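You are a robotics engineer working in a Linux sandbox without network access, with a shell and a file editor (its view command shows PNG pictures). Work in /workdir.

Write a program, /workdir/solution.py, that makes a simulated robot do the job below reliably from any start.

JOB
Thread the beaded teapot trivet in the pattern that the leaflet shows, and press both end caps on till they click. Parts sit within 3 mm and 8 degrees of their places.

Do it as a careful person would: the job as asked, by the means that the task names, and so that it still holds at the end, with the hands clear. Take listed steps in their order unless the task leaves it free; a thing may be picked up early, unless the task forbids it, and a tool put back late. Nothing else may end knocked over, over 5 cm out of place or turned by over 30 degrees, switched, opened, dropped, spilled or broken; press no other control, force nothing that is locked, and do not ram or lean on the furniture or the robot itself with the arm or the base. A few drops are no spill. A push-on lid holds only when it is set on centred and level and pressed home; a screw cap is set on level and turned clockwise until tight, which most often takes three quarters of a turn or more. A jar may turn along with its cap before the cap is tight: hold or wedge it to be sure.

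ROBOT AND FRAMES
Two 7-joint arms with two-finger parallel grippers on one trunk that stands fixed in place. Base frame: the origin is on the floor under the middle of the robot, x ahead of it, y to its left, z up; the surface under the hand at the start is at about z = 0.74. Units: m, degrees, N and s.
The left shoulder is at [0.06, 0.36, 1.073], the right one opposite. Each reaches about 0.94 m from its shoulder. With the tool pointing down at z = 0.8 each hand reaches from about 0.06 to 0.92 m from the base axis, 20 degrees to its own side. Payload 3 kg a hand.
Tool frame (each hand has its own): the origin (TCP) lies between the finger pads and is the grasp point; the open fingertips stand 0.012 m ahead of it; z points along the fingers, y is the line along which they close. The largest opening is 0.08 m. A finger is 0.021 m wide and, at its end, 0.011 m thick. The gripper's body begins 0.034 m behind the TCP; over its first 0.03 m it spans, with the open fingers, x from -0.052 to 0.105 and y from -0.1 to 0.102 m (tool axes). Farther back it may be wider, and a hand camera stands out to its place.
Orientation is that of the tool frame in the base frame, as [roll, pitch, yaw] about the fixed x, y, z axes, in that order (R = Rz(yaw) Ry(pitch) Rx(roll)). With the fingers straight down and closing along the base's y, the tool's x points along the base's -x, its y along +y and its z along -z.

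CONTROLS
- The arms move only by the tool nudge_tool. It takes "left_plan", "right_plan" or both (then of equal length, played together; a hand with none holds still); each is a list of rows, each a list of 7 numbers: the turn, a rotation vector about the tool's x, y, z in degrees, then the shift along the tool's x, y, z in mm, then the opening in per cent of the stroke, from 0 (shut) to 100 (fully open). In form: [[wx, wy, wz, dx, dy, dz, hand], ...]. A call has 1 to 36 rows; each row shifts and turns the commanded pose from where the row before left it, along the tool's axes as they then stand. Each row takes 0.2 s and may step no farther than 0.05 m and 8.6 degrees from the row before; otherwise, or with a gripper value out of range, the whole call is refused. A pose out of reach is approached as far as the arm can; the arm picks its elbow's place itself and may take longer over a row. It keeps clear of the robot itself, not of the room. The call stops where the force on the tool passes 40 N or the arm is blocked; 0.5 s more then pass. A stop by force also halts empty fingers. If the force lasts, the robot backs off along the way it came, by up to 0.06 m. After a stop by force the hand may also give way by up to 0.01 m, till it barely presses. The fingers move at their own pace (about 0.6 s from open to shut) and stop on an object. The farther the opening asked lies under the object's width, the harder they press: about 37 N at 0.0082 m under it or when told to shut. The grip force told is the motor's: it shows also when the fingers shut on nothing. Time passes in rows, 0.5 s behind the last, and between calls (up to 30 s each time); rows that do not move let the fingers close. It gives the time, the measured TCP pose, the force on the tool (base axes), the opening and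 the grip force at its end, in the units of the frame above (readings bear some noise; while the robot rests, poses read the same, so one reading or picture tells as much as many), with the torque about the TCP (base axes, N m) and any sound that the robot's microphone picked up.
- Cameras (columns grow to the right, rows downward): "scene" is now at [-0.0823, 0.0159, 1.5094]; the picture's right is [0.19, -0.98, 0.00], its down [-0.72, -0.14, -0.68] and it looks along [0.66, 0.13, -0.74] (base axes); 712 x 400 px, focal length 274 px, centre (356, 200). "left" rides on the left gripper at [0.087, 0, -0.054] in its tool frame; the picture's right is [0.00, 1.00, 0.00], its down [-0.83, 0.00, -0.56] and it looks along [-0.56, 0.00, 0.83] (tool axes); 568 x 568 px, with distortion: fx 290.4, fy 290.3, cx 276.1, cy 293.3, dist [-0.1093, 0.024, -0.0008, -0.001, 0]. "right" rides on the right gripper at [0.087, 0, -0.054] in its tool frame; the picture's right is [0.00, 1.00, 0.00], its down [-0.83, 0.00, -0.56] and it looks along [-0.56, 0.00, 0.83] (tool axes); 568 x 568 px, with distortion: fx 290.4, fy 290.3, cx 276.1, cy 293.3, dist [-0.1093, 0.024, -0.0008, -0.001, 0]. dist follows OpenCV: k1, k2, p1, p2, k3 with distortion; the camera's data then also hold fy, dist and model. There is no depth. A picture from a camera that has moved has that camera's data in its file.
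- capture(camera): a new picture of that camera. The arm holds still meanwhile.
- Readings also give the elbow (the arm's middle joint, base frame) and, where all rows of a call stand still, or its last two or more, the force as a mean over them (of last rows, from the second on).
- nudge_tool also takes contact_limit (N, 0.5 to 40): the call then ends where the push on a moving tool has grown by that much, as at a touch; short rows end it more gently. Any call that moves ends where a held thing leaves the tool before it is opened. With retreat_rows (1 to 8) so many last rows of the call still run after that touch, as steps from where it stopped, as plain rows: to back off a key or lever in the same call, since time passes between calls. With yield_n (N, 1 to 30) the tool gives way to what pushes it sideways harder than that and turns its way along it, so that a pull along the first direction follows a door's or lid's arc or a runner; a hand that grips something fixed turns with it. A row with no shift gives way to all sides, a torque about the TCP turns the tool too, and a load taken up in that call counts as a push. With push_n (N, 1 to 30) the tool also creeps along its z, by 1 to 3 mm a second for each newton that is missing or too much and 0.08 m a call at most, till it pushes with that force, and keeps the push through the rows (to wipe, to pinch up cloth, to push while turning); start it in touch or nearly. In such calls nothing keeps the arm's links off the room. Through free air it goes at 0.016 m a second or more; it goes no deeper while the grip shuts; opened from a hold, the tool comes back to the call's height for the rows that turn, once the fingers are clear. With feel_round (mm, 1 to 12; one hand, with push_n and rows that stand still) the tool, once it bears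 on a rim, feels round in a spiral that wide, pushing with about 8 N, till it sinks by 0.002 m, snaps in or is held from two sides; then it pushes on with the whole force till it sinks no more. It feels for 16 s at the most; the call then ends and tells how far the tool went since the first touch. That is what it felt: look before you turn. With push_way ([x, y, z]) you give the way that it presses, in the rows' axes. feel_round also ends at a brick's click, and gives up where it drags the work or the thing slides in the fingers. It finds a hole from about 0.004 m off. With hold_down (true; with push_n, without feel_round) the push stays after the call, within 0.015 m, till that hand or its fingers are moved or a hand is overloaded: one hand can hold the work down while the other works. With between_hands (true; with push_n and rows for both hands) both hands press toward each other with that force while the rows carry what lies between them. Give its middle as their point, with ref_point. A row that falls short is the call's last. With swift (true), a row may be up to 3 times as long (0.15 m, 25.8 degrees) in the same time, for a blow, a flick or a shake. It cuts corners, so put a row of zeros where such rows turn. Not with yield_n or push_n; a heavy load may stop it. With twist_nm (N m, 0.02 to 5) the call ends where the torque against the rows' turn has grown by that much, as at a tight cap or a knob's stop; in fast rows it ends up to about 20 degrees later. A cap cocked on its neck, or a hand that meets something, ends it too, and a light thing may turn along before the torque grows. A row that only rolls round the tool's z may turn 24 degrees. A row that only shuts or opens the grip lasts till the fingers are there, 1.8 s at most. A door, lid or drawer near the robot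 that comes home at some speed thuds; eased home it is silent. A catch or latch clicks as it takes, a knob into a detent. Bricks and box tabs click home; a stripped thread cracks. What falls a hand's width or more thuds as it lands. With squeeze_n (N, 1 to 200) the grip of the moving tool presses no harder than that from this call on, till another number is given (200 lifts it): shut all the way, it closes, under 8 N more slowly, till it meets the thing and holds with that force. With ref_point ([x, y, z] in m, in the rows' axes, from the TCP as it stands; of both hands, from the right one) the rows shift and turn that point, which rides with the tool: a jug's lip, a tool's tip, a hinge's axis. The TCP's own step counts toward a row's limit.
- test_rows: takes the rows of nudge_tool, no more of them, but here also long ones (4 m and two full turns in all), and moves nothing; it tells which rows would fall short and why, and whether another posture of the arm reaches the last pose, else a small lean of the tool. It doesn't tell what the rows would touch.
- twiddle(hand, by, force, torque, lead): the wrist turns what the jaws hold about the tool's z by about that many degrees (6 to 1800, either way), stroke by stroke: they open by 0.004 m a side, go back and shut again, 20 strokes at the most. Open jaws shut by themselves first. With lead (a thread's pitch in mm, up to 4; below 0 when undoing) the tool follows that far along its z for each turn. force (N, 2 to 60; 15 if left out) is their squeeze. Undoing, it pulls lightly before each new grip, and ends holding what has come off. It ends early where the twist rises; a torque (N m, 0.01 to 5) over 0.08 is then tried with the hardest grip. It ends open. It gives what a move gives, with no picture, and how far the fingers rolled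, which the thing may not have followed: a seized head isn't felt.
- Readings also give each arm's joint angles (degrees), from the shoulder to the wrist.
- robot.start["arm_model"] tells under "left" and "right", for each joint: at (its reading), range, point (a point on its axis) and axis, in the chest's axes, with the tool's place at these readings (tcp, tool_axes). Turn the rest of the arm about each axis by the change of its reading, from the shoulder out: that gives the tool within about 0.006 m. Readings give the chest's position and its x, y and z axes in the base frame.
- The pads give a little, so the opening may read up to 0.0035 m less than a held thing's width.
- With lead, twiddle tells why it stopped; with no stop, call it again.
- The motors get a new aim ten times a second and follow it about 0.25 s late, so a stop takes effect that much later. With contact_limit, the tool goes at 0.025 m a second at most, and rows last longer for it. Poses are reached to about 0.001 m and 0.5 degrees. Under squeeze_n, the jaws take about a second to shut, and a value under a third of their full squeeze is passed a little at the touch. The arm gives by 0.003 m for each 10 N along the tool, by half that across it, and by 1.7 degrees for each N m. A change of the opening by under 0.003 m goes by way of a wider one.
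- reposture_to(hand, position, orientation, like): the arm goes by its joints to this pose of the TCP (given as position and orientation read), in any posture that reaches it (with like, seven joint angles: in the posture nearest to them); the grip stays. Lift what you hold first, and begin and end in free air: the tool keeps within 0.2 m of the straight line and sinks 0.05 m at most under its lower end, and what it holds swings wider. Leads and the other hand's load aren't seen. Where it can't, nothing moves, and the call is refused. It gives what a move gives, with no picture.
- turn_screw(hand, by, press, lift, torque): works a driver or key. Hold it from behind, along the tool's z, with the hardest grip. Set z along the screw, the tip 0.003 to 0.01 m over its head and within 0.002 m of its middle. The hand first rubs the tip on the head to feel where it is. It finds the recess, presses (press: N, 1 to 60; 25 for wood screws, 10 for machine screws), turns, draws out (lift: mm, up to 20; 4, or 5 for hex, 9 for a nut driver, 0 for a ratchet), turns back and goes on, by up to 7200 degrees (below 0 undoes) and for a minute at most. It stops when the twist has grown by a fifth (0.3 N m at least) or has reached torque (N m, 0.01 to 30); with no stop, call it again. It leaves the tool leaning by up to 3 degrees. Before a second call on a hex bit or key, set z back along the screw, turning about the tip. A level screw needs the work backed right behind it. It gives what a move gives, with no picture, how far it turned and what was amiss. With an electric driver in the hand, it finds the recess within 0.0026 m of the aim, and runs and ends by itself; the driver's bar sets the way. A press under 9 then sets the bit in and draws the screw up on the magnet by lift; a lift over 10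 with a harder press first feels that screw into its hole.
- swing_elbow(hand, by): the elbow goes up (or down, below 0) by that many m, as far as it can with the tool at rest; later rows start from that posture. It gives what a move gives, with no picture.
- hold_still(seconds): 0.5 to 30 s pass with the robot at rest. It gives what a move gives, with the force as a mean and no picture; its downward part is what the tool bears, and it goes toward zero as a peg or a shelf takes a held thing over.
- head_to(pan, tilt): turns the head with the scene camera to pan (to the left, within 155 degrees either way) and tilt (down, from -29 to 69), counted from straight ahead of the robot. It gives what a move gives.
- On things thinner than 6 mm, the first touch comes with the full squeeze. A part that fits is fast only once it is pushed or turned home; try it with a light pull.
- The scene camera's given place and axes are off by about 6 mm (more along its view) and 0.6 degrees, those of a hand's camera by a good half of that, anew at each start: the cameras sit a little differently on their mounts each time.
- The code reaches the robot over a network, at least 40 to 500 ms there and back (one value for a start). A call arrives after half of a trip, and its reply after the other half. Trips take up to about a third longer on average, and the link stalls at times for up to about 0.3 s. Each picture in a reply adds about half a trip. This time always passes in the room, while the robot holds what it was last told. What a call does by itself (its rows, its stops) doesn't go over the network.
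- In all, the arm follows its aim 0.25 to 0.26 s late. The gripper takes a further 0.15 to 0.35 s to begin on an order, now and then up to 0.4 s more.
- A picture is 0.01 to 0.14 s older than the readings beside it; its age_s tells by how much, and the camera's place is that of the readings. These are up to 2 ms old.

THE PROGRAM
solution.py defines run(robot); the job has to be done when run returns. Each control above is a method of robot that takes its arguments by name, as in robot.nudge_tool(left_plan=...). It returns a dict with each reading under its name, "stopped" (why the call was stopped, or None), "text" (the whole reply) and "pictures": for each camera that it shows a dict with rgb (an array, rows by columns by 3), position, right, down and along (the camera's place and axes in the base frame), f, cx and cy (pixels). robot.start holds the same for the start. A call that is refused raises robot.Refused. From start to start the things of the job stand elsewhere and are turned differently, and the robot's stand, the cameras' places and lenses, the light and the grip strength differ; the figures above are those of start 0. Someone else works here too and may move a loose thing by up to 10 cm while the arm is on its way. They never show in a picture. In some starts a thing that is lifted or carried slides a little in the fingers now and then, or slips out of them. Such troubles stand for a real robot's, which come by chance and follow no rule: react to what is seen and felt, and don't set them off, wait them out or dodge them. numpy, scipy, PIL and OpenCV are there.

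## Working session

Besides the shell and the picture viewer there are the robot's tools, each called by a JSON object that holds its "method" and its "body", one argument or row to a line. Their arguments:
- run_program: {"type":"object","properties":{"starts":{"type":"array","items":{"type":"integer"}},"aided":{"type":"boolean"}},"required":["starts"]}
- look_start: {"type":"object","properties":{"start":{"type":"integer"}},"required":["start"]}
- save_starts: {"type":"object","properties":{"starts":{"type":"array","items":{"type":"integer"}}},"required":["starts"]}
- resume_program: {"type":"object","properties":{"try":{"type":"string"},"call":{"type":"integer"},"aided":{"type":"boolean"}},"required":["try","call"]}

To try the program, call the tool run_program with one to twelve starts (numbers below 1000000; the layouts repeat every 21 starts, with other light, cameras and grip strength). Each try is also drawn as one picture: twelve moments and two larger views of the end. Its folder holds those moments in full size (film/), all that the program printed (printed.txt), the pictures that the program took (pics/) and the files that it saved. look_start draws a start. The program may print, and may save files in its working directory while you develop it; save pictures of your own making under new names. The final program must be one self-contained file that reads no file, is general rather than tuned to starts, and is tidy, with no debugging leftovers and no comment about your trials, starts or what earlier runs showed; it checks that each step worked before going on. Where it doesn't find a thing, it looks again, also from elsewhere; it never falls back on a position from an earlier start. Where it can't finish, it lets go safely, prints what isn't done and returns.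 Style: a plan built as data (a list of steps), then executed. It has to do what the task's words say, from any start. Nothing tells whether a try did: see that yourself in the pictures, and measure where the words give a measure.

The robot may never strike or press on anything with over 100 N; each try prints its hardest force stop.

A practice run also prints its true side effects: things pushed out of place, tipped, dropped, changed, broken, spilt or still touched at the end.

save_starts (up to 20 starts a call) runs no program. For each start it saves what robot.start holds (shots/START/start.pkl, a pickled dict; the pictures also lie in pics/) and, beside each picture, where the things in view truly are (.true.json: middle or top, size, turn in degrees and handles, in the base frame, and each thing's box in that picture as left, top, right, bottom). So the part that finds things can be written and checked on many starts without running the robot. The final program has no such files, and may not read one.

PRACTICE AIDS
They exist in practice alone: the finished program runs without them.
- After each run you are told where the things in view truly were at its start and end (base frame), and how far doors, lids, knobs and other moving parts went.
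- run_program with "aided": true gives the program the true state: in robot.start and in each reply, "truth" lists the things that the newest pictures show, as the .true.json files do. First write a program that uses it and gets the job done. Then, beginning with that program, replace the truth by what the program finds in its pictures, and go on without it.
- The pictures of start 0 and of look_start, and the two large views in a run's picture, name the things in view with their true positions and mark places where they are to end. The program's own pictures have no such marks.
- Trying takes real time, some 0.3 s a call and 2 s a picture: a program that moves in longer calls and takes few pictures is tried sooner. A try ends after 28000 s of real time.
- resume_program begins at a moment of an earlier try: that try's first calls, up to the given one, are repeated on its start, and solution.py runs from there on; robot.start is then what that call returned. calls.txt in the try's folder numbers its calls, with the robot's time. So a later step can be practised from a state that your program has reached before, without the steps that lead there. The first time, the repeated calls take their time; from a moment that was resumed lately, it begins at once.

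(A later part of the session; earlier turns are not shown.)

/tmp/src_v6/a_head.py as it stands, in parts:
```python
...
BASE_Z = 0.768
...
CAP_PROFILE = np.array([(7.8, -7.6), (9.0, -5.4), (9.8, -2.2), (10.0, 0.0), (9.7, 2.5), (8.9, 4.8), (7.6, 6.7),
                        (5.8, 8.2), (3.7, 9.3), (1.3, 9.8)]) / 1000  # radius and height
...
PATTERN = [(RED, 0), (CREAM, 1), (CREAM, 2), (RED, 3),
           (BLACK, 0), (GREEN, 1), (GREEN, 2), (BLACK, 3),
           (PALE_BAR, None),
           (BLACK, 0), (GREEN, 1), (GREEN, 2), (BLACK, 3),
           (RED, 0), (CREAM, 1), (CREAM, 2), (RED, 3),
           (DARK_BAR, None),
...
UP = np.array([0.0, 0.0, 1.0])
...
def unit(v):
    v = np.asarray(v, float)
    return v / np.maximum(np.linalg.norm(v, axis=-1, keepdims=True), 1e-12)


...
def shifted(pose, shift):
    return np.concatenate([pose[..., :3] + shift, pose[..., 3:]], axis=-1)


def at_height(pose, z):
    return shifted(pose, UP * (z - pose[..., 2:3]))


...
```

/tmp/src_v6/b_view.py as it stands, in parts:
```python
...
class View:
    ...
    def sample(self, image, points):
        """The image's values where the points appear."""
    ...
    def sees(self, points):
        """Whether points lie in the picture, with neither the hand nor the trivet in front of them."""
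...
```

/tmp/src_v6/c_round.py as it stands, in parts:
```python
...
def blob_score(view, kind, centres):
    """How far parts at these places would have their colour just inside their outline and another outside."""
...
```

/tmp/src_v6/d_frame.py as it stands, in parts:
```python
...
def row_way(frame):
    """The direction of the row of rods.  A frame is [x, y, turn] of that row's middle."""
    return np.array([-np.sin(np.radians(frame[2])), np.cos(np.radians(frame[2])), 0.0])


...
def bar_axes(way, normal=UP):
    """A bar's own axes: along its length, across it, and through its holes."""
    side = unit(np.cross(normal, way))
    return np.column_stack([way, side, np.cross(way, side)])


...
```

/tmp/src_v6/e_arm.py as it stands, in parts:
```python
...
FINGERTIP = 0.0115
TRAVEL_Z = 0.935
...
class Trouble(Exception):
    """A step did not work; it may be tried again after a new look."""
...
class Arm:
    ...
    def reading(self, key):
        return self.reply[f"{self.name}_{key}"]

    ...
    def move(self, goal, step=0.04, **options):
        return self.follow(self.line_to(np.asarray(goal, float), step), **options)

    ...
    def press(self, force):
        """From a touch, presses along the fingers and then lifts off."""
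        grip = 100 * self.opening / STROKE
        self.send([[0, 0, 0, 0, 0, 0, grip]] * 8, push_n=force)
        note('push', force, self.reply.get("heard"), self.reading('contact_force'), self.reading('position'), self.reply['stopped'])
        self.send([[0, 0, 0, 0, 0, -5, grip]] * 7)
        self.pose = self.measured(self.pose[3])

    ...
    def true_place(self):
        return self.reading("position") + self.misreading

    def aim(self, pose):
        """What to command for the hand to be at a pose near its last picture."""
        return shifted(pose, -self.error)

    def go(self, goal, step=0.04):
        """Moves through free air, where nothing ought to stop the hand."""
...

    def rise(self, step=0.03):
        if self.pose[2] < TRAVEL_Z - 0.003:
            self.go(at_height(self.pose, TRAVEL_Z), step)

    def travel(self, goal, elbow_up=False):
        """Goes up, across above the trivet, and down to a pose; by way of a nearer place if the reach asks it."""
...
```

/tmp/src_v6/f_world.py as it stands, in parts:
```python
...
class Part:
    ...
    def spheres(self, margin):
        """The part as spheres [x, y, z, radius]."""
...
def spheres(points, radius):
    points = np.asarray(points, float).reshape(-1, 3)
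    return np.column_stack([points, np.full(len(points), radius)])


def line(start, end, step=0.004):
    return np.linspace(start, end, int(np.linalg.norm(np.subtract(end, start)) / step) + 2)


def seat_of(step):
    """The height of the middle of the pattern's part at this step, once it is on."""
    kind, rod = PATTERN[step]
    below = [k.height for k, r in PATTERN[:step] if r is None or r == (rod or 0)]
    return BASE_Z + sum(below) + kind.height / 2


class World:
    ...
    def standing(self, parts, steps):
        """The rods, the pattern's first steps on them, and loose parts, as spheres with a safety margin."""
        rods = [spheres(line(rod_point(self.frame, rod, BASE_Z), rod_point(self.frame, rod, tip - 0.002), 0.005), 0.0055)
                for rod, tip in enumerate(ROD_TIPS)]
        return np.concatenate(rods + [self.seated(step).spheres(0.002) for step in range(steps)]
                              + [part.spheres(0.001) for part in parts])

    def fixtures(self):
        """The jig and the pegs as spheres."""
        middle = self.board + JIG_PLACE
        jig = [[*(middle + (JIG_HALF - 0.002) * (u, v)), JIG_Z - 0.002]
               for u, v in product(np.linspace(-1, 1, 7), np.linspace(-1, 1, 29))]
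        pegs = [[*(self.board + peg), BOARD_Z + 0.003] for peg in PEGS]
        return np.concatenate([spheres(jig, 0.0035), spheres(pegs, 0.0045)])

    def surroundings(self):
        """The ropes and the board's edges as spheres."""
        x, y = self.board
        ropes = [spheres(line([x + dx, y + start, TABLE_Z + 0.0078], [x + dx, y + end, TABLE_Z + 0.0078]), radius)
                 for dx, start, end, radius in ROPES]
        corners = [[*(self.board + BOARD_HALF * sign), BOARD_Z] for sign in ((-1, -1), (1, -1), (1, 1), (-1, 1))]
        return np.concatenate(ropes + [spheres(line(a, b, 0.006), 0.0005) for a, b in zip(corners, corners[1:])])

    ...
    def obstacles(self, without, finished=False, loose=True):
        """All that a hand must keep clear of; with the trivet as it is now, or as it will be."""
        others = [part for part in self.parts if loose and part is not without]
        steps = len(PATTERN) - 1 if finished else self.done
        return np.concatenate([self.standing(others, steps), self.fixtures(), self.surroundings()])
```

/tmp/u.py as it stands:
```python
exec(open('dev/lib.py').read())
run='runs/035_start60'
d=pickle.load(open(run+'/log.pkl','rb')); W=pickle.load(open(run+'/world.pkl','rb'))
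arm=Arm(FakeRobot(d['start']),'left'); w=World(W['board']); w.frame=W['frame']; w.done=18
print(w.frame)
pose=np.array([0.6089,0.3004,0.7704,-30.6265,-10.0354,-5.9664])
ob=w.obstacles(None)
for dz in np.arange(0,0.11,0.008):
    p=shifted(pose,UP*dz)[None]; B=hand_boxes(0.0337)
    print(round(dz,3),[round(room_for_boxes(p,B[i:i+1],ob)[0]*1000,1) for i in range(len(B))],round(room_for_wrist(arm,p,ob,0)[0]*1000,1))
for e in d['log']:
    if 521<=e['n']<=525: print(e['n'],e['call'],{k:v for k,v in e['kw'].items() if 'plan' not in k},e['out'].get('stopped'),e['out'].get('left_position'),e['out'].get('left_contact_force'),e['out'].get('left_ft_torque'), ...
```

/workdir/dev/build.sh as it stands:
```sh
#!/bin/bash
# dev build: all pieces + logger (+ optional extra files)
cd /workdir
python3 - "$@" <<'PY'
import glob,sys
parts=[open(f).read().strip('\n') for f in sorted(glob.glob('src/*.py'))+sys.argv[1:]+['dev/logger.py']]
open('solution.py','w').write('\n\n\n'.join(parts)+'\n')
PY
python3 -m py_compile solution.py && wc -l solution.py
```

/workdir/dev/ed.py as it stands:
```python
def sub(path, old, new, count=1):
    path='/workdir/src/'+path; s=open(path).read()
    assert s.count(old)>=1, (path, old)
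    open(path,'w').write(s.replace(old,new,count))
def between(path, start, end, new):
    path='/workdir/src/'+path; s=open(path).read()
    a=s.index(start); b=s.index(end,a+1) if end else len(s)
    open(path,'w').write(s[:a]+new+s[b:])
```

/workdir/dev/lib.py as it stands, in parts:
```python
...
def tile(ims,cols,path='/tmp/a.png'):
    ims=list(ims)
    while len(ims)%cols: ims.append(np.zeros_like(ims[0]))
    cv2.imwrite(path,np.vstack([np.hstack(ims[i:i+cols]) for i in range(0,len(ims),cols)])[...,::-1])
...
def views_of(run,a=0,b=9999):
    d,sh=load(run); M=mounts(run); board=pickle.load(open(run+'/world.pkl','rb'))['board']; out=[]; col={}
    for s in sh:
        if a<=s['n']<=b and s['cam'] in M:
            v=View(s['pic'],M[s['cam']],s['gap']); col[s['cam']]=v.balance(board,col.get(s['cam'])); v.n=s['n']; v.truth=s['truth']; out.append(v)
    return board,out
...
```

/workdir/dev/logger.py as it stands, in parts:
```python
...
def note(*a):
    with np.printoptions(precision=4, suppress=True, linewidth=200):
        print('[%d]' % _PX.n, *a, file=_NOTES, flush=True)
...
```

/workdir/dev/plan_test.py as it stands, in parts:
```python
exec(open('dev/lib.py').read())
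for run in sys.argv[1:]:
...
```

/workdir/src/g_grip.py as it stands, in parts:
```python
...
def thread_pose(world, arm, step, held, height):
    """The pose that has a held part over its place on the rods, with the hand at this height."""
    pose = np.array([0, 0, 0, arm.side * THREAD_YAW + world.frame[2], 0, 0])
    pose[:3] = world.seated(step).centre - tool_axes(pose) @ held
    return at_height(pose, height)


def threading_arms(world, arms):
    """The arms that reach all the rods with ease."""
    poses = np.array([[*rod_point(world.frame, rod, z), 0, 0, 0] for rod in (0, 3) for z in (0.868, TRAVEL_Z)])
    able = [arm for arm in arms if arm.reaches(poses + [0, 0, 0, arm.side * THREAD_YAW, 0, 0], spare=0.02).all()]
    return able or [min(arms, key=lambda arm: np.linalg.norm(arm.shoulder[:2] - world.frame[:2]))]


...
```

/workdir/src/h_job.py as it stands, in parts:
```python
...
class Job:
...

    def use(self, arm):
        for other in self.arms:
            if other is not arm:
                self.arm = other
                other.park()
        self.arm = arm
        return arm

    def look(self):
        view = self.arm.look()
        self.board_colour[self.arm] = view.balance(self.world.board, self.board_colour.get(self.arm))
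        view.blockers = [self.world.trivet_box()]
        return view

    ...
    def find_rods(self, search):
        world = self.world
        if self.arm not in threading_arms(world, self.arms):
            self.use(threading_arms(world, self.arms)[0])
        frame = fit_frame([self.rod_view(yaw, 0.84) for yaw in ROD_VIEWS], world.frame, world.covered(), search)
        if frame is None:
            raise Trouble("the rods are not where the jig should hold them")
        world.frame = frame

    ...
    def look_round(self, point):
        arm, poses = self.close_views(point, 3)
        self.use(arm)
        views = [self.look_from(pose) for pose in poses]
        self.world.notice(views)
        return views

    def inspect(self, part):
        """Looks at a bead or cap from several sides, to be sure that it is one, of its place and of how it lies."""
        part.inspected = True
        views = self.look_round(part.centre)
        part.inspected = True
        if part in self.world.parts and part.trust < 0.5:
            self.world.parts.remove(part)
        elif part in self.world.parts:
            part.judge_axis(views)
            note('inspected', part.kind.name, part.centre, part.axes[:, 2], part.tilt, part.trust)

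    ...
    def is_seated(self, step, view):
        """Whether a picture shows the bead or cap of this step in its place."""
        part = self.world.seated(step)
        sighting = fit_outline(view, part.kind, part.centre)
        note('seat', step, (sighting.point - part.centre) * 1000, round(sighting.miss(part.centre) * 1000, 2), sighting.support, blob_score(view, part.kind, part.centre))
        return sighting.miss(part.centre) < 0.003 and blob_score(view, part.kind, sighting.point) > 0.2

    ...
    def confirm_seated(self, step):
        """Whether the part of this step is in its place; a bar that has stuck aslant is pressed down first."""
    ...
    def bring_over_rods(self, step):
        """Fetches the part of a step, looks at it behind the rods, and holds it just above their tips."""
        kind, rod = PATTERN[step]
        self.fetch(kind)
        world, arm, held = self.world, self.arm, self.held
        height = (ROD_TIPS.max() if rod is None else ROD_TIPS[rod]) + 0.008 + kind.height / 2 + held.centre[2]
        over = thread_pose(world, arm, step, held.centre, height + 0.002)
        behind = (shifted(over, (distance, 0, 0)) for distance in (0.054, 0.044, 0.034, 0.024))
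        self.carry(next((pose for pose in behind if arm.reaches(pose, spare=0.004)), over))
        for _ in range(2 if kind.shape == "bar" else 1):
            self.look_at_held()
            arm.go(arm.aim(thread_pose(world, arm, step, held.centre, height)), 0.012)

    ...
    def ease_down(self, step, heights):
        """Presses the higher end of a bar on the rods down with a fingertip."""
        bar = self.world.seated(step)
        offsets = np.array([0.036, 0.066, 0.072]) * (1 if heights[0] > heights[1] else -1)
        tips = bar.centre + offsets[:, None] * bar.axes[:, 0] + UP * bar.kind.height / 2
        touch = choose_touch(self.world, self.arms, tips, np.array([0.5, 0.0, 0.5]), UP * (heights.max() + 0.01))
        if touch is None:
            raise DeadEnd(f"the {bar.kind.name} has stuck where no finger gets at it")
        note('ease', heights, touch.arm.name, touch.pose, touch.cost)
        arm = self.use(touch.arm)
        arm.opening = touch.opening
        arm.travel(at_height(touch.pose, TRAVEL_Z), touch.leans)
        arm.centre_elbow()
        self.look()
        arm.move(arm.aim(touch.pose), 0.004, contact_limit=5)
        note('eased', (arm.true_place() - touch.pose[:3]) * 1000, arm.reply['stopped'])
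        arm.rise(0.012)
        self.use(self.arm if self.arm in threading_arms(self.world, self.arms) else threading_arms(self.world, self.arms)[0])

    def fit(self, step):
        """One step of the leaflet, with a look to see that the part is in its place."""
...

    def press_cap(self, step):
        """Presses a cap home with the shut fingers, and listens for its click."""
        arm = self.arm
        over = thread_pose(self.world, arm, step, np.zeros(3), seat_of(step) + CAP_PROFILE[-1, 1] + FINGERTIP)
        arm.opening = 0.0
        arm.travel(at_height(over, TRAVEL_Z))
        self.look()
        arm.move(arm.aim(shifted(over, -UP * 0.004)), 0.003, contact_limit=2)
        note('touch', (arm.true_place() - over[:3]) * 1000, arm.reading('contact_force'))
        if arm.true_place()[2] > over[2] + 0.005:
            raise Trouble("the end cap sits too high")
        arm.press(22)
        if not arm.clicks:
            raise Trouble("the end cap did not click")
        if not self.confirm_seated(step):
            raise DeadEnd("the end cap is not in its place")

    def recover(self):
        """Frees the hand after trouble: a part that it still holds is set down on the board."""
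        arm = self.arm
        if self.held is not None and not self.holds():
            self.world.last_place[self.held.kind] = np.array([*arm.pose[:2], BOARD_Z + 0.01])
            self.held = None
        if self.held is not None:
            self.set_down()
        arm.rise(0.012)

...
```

```bash
cd /workdir; grep -H "did not get there" runs/03[1-5]*/notes.txt | cut -c1-150; cp -r src dev/src_v7
cat > /tmp/e.py <<'E'
exec(open('dev/ed.py').read())
sub('e_arm.py','''    def rise(self, step=0.03):''','''    def line_up(self, pose):
        """Goes to a pose near the last picture, and makes up for what the readings show that it has missed by."""
        for _ in range(4):
            self.go(self.aim(pose), 0.012)
            miss = self.true_place() - pose[:3]
            note('line up', miss * 1000)
            if np.hypot(*miss[:2]) < 0.0013:
                return
            self.error = self.error + 0.7 * miss

    def rise(self, step=0.03):''')
sub('h_job.py','''            arm.go(arm.aim(thread_pose(world, arm, step, held.centre, height)), 0.012)''','''            arm.line_up(thread_pose(world, arm, step, held.centre, height))''')
sub('h_job.py','''        return sighting.miss(part.centre) < 0.003 and blob_score(view, part.kind, sighting.point) > 0.2''',
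'''        return sighting.support > 0.6 and sighting.miss(part.centre) < 0.003 and blob_score(view, part.kind, part.centre) > 0.2''')
between('h_job.py','    def press_cap(self, step):','    def recover(self):','''    def press_cap(self, step):
        """Presses a cap home with the shut fingers, and listens for its click."""
        if self.world.done == step:
            self.fit(step)
        arm = self.arm
        over = thread_pose(self.world, arm, step, np.zeros(3), seat_of(step) + CAP_PROFILE[-1, 1] + FINGERTIP)
        arm.opening = 0.0
        arm.travel(at_height(over, TRAVEL_Z))
        self.look()
        arm.line_up(at_height(over, TRAVEL_Z - 0.004))
        arm.move(arm.aim(shifted(over, -UP * 0.004)), 0.003, contact_limit=2)
        note('touch', (arm.true_place() - over[:3]) * 1000, arm.reading('contact_force'))
        if arm.true_place()[2] > over[2] + 0.005:
            raise Trouble("the end cap sits too high")
        arm.press(22)
        if not self.confirm_seated(step):
            self.world.done = step
            raise Trouble("the end cap is not in its place")
        if not arm.clicks:
            raise Trouble("the end cap did not click")

''')
sub('f_world.py','''    def fixtures(self):''','''    def eaves(self, steps):
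        """The room under the ends of the threaded bars, where a hand that comes from above does not get, as spheres."""
        top = max((seat_of(step) for step in range(steps) if PATTERN[step][1] is None), default=BASE_Z)
        corners = np.array(list(product((-0.073, 0.073), (-0.008, 0.008), (0.0,)))) @ bar_axes(row_way(self.frame)).T
        return spheres(line([*self.frame[:2], BASE_Z], [*self.frame[:2], top], 0.006)[:, None] + corners, 0.0045)

    def fixtures(self):''')
sub('f_world.py','''np.concatenate([self.standing(others, steps), self.fixtures(), self.surroundings()])''','''np.concatenate([self.standing(others, steps), self.eaves(steps), self.fixtures(), self.surroundings()])''')
E
python3 /tmp/e.py; python3 /tmp/u.py | head -3; grep -h " push " runs/035*/notes.txt | grep -v bar | cut -c1-160 | head -30
```

```text
runs/031_start31/notes.txt:[468] TROUBLE the left hand did not get there [  0.6655  -0.0178   0.9455 -76.1     -0.2      0.2   ]
runs/031_start31/notes.txt:[472] TROUBLE the left hand did not get there [  0.6655  -0.0178   0.9455 -76.1     -0.2      0.2   ]
runs/031_start31/notes.txt:[476] TROUBLE the left hand did not get there [  0.6655  -0.0178   0.9455 -76.1     -0.2      0.2   ]
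runs/031_start31/notes.txt:[480] TROUBLE the left hand did not get there [  0.6655  -0.0178   0.9455 -76.1     -0.2      0.2   ]
runs/031_start31/notes.txt:[484] TROUBLE the left hand did not get there [  0.6655  -0.0178   0.9455 -76.1     -0.2      0.2   ]
runs/031_start31/notes.txt:[488] TROUBLE the left hand did not get there [  0.6655  -0.0178   0.9455 -76.1     -0.2      0.2   ]
runs/031_start31/notes.txt:[492] TROUBLE the left hand did not get there [  0.6655  -0.0178   0.9455 -76.1     -0.2      0.2   ]
runs/031_start31/notes.txt:[496] TROUBLE the left hand did not get there [  0.6655  -0.0178   0.9455 -76.1     -0.2      0.2   ]
[0.6549 0.2062 0.3056]
0.0 [np.float64(8.9), np.float64(17.9), np.float64(26.6), np.float64(14.4), np.float64(23.1), np.float64(31.2), np.float64(13.1), np.float64(6.7), np.float64(-2.1), np.float64(45.4), np.float64(65.2), np.float64(24.0), np.float64(14.1)] 56.5
0.008 [np.float64(9.0), np.float64(24.2), np.float64(33.0), np.float64(15.9), np.float64(29.2), np.float64(36.6), np.float64(13.3), np.float64(6.6), np.float64(-2.5), np.float64(52.8), np.float64(69.9), np.float64(26.4), np.float64(18.4)] 62.4
[705] push 22 None [-1.0, 1.4, 22.1] [0.7077, 0.1594, 0.9067] None
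[711] push 22 None [-1.0, 1.4, 21.4] [0.7069, 0.1598, 0.9067] None
[717] push 22 None [-1.1, 3.5, 21.9] [0.7071, 0.1589, 0.9067] None
[723] push 22 None [-1.5, 2.6, 22.1] [0.7075, 0.1604, 0.9068] None
[729] push 22 None [-0.4, 2.7, 22.5] [0.7085, 0.1608, 0.9066] None
[735] push 22 None [-1.4, 3.0, 22.5] [0.7071, 0.1598, 0.9064] None
[741] push 22 None [-1.1, 1.5, 21.3] [0.7074, 0.16, 0.9065] None
[747] push 22 None [-1.9, 3.0, 22.3] [0.7068, 0.1611, 0.9064] None
[753] push 22 None [-1.4, 1.4, 22.9] [0.7066, 0.1595, 0.9065] None
[759] push 22 None [-0.3, 3.5, 23.7] [0.7084, 0.1597, 0.9063] None
[765] push 22 None [-1.2, 3.8, 22.4] [0.7075, 0.1597, 0.9068] None
[771] push 22 None [-1.8, 2.5, 21.6] [0.7079, 0.1599, 0.9068] None
[777] push 22 None [-1.2, 1.9, 21.6] [0.7083, 0.1611, 0.9066] None
[783] push 22 None [-1.1, 3.8, 22.4] [0.7062, 0.1613, 0.9065] None
[789] push 22 None [-2.2, 2.0, 22.0] [0.7065, 0.161, 0.9068] None
[518] push 22 snap [-0.8, 3.0, 21.1] [0.657, 0.1592, 0.9127] None
[594] push 22 snap [-1.9, 1.8, 21.1] [0.6578, 0.0518, 0.9126] None
[416] push 22 snap [-1.1, 2.6, 22.8] [0.6066, 0.1093, 0.9126] None
[457] push 22 snap [-1.0, -4.1, 21.7] [0.607, 0.0005, 0.9126] None
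[515] push 22 snap [-1.0, 1.5, 22.3] [0.7069, 0.1596, 0.9125] None
[555] push 22 snap [-1.7, 2.8, 22.8] [0.7078, 0.0515, 0.9127] None
[590] push 22 snap [-1.3, 1.9, 21.7] [0.6573, 0.2601, 0.9127] None
[733] push 22 snap [-1.4, 1.1, 19.9] [0.6578, 0.1514, 0.9126] None
[480] push 22 snap [-1.7, 2.1, 22.0] [0.6572, 0.1097, 0.9127] None
[517] push 22 snap [-0.9, 0.8, 22.6] [0.6575, 0.0005, 0.9125] None
[397] push 22 snap [-2.0, 1.9, 21.1] [0.6578, 0.2106, 0.9124] None
[522] push 22 snap [-0.1, 2.3, 21.3] [0.6571, 0.0994, 0.9126] None
[484] push 22 snap [-1.0, 1.4, 22.3] [0.7081, 0.2094, 0.9127] None
[526] push 22 snap [-0.9, 2.7, 22.9] [0.7074, 0.1014, 0.9127] None
[433] push 22 snap [-1.2, 0.4, 20.6] [0.6567, 0.2092, 0.9126] None
```

```bash
cd /workdir; cat > /tmp/e.py <<'E'
exec(open('dev/ed.py').read())
sub('h_job.py','''            self.world.done = step
            raise Trouble("the end cap is not in its place")''','''            self.world.done = self.offered = step
            raise Trouble("the end cap is not in its place")''')
sub('h_job.py','''        self.use(self.arm if self.arm in threading_arms(self.world, self.arms) else threading_arms(self.world, self.arms)[0])
''','''        self.use_threading_arm()
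''')
sub('h_job.py','''        if self.arm not in threading_arms(world, self.arms):
            self.use(threading_arms(world, self.arms)[0])
''','''        self.use_threading_arm()
''')
sub('h_job.py','''    def look(self):''','''    def use_threading_arm(self):
        able = threading_arms(self.world, self.arms)
        return self.use(self.arm if self.arm in able else able[0])

    def look(self):''')
sub('h_job.py','''        if self.world.done == step:
            self.fit(step)
        arm = self.arm
''','''        if self.world.done == step:
            self.fit(step)
        arm = self.use_threading_arm()
''')
sub('h_job.py','''        part.inspected = True
        views = self.look_round(part.centre)
        part.inspected = True
''','''        try:
            views = self.look_round(part.centre)
        finally:
            part.inspected = True
''')
sub('h_job.py','''    def use(self, arm):
''','''    def use(self, arm):
        """Goes on with this arm, once the other is out of its way."""
''')
E
python3 /tmp/e.py; awk 'length>120 && !/note\(/' src/*.py | wc -l; ls shots | head -30 | tr '\n' ' '; ls runs/035_start66 runs/035_start66/film; python3 -c "import pyflakes" ; python3 -c "import black"; python3 -c "import pycodestyle"; python3 --version
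```

```text
41
0 1 10 11 12 13 14 15 16 17 18 19 2 3 4 5 6 7 8 9 runs/035_start66:
calls.txt
film
film.png
log.pkl
notes.txt
pics
printed.txt
solution.py
world.pkl

runs/035_start66/film:
00_0s.png
01_41s.png
02_111s.png
03_147s.png
04_211s.png
05_330s.png
06_471s.png
07_679s.png
08_931s.png
09_1090s.png
10_1280s.png
11_1420s.png
Python 3.13.15Traceback (most recent call last):
  File "<string>", line 1, in <module>
    import pyflakes
ModuleNotFoundError: No module named 'pyflakes'
Traceback (most recent call last):
  File "<string>", line 1, in <module>
    import black
ModuleNotFoundError: No module named 'black'
Traceback (most recent call last):
  File "<string>", line 1, in <module>
    import pycodestyle
ModuleNotFoundError: No module named 'pycodestyle'
```

View /workdir/runs/035_start66/film.png

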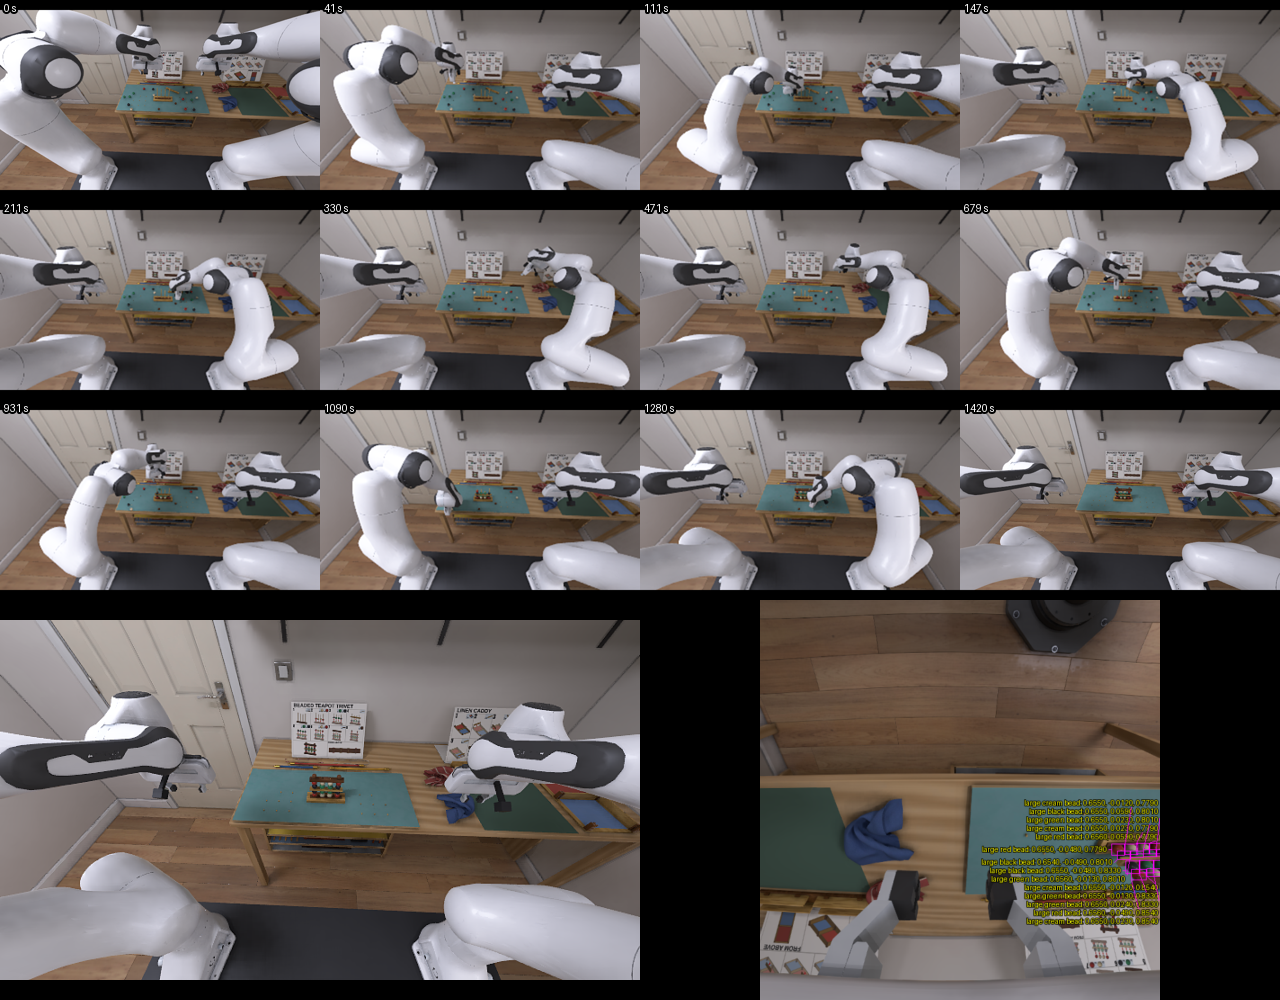

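```bash
cd /workdir; cat > /tmp/v.py <<'E'
exec(open('dev/lib.py').read())
# the leaflet, as the hand cameras of earlier tries saw it, one layout each
ims=[];seen=set()
for run in sorted(glob.glob('runs/03[1345]*'),reverse=True):
    lay=int(run.split('start')[1])%21
    if lay in seen: continue
    board,vs=views_of(run,0,60)
    y,z=np.meshgrid(np.arange(0.16,-0.16,-0.001),np.arange(0.97,0.74,-0.001))
    P=np.stack([np.full_like(y,board[0]+0.305),board[1]+y,z],-1)
    best=max(vs,key=lambda v:v.sees(P[::8,::8]).mean()*abs(unit(P[115,160]-v.place)[0])/np.linalg.norm(P[115,160]-v.place))
    im=np.ascontiguousarray(best.sample(best.rgb,P).clip(0,255).astype(np.uint8)); cv2.putText(im,str(lay),(5,20),0,0.7,(255,0,0),2)
    ims.append(im); seen.add(lay)
tile(ims,5); print(sorted(seen))
E
python3 /tmp/v.py
```

```text
Traceback (most recent call last):
  File "/tmp/v.py", line 7, in <module>
    board,vs=views_of(run,0,60)
             ~~~~~~~~^^^^^^^^^^
  File "<string>", line 56, in views_of
  File "<string>", line 15, in load
IndexError: list index out of range
```

```bash
cd /workdir; python3 - <<'E'
s=open('/tmp/v.py').read()
s=s.replace("    board,vs=views_of(run,0,60)\n","    try: board,vs=views_of(run,0,60)\n    except Exception as e: print(run,'no pics'); continue\n")
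open('/tmp/v.py','w').write(s)
E
python3 /tmp/v.py; ls shots/0 shots/0/pics; du -sh runs/035_start66 runs/031_start22
```

```text
runs/033_start47 no pics
runs/031_start27 no pics
runs/031_start26 no pics
[0, 1, 2, 3, 4, 8, 9, 10, 11, 12, 13, 14, 15, 16, 17, 18, 19]
shots/0:
pics
start.pkl

shots/0/pics:
000_left.json
000_left.png
000_left.true.json
000_right.json
000_right.png
000_right.true.json
000_scene.json
000_scene.png
000_scene.true.json
51M	runs/035_start66
5.4M	runs/031_start22
```

View /tmp/a.png

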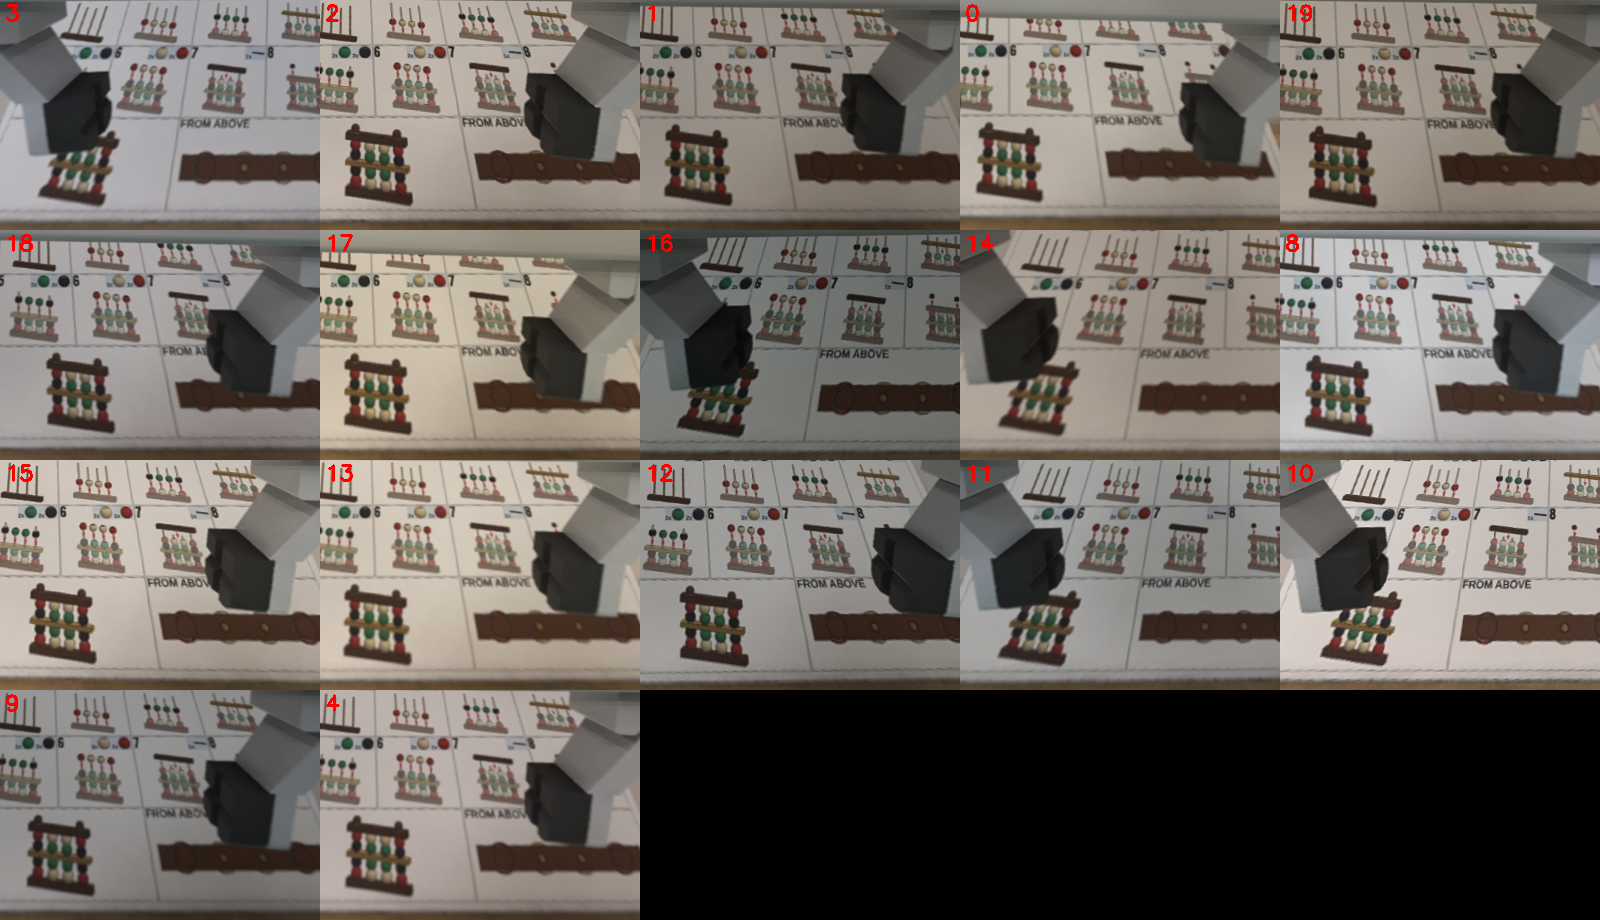

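```bash
cd /workdir; dev/build.sh
```

```text
2322 solution.py
```

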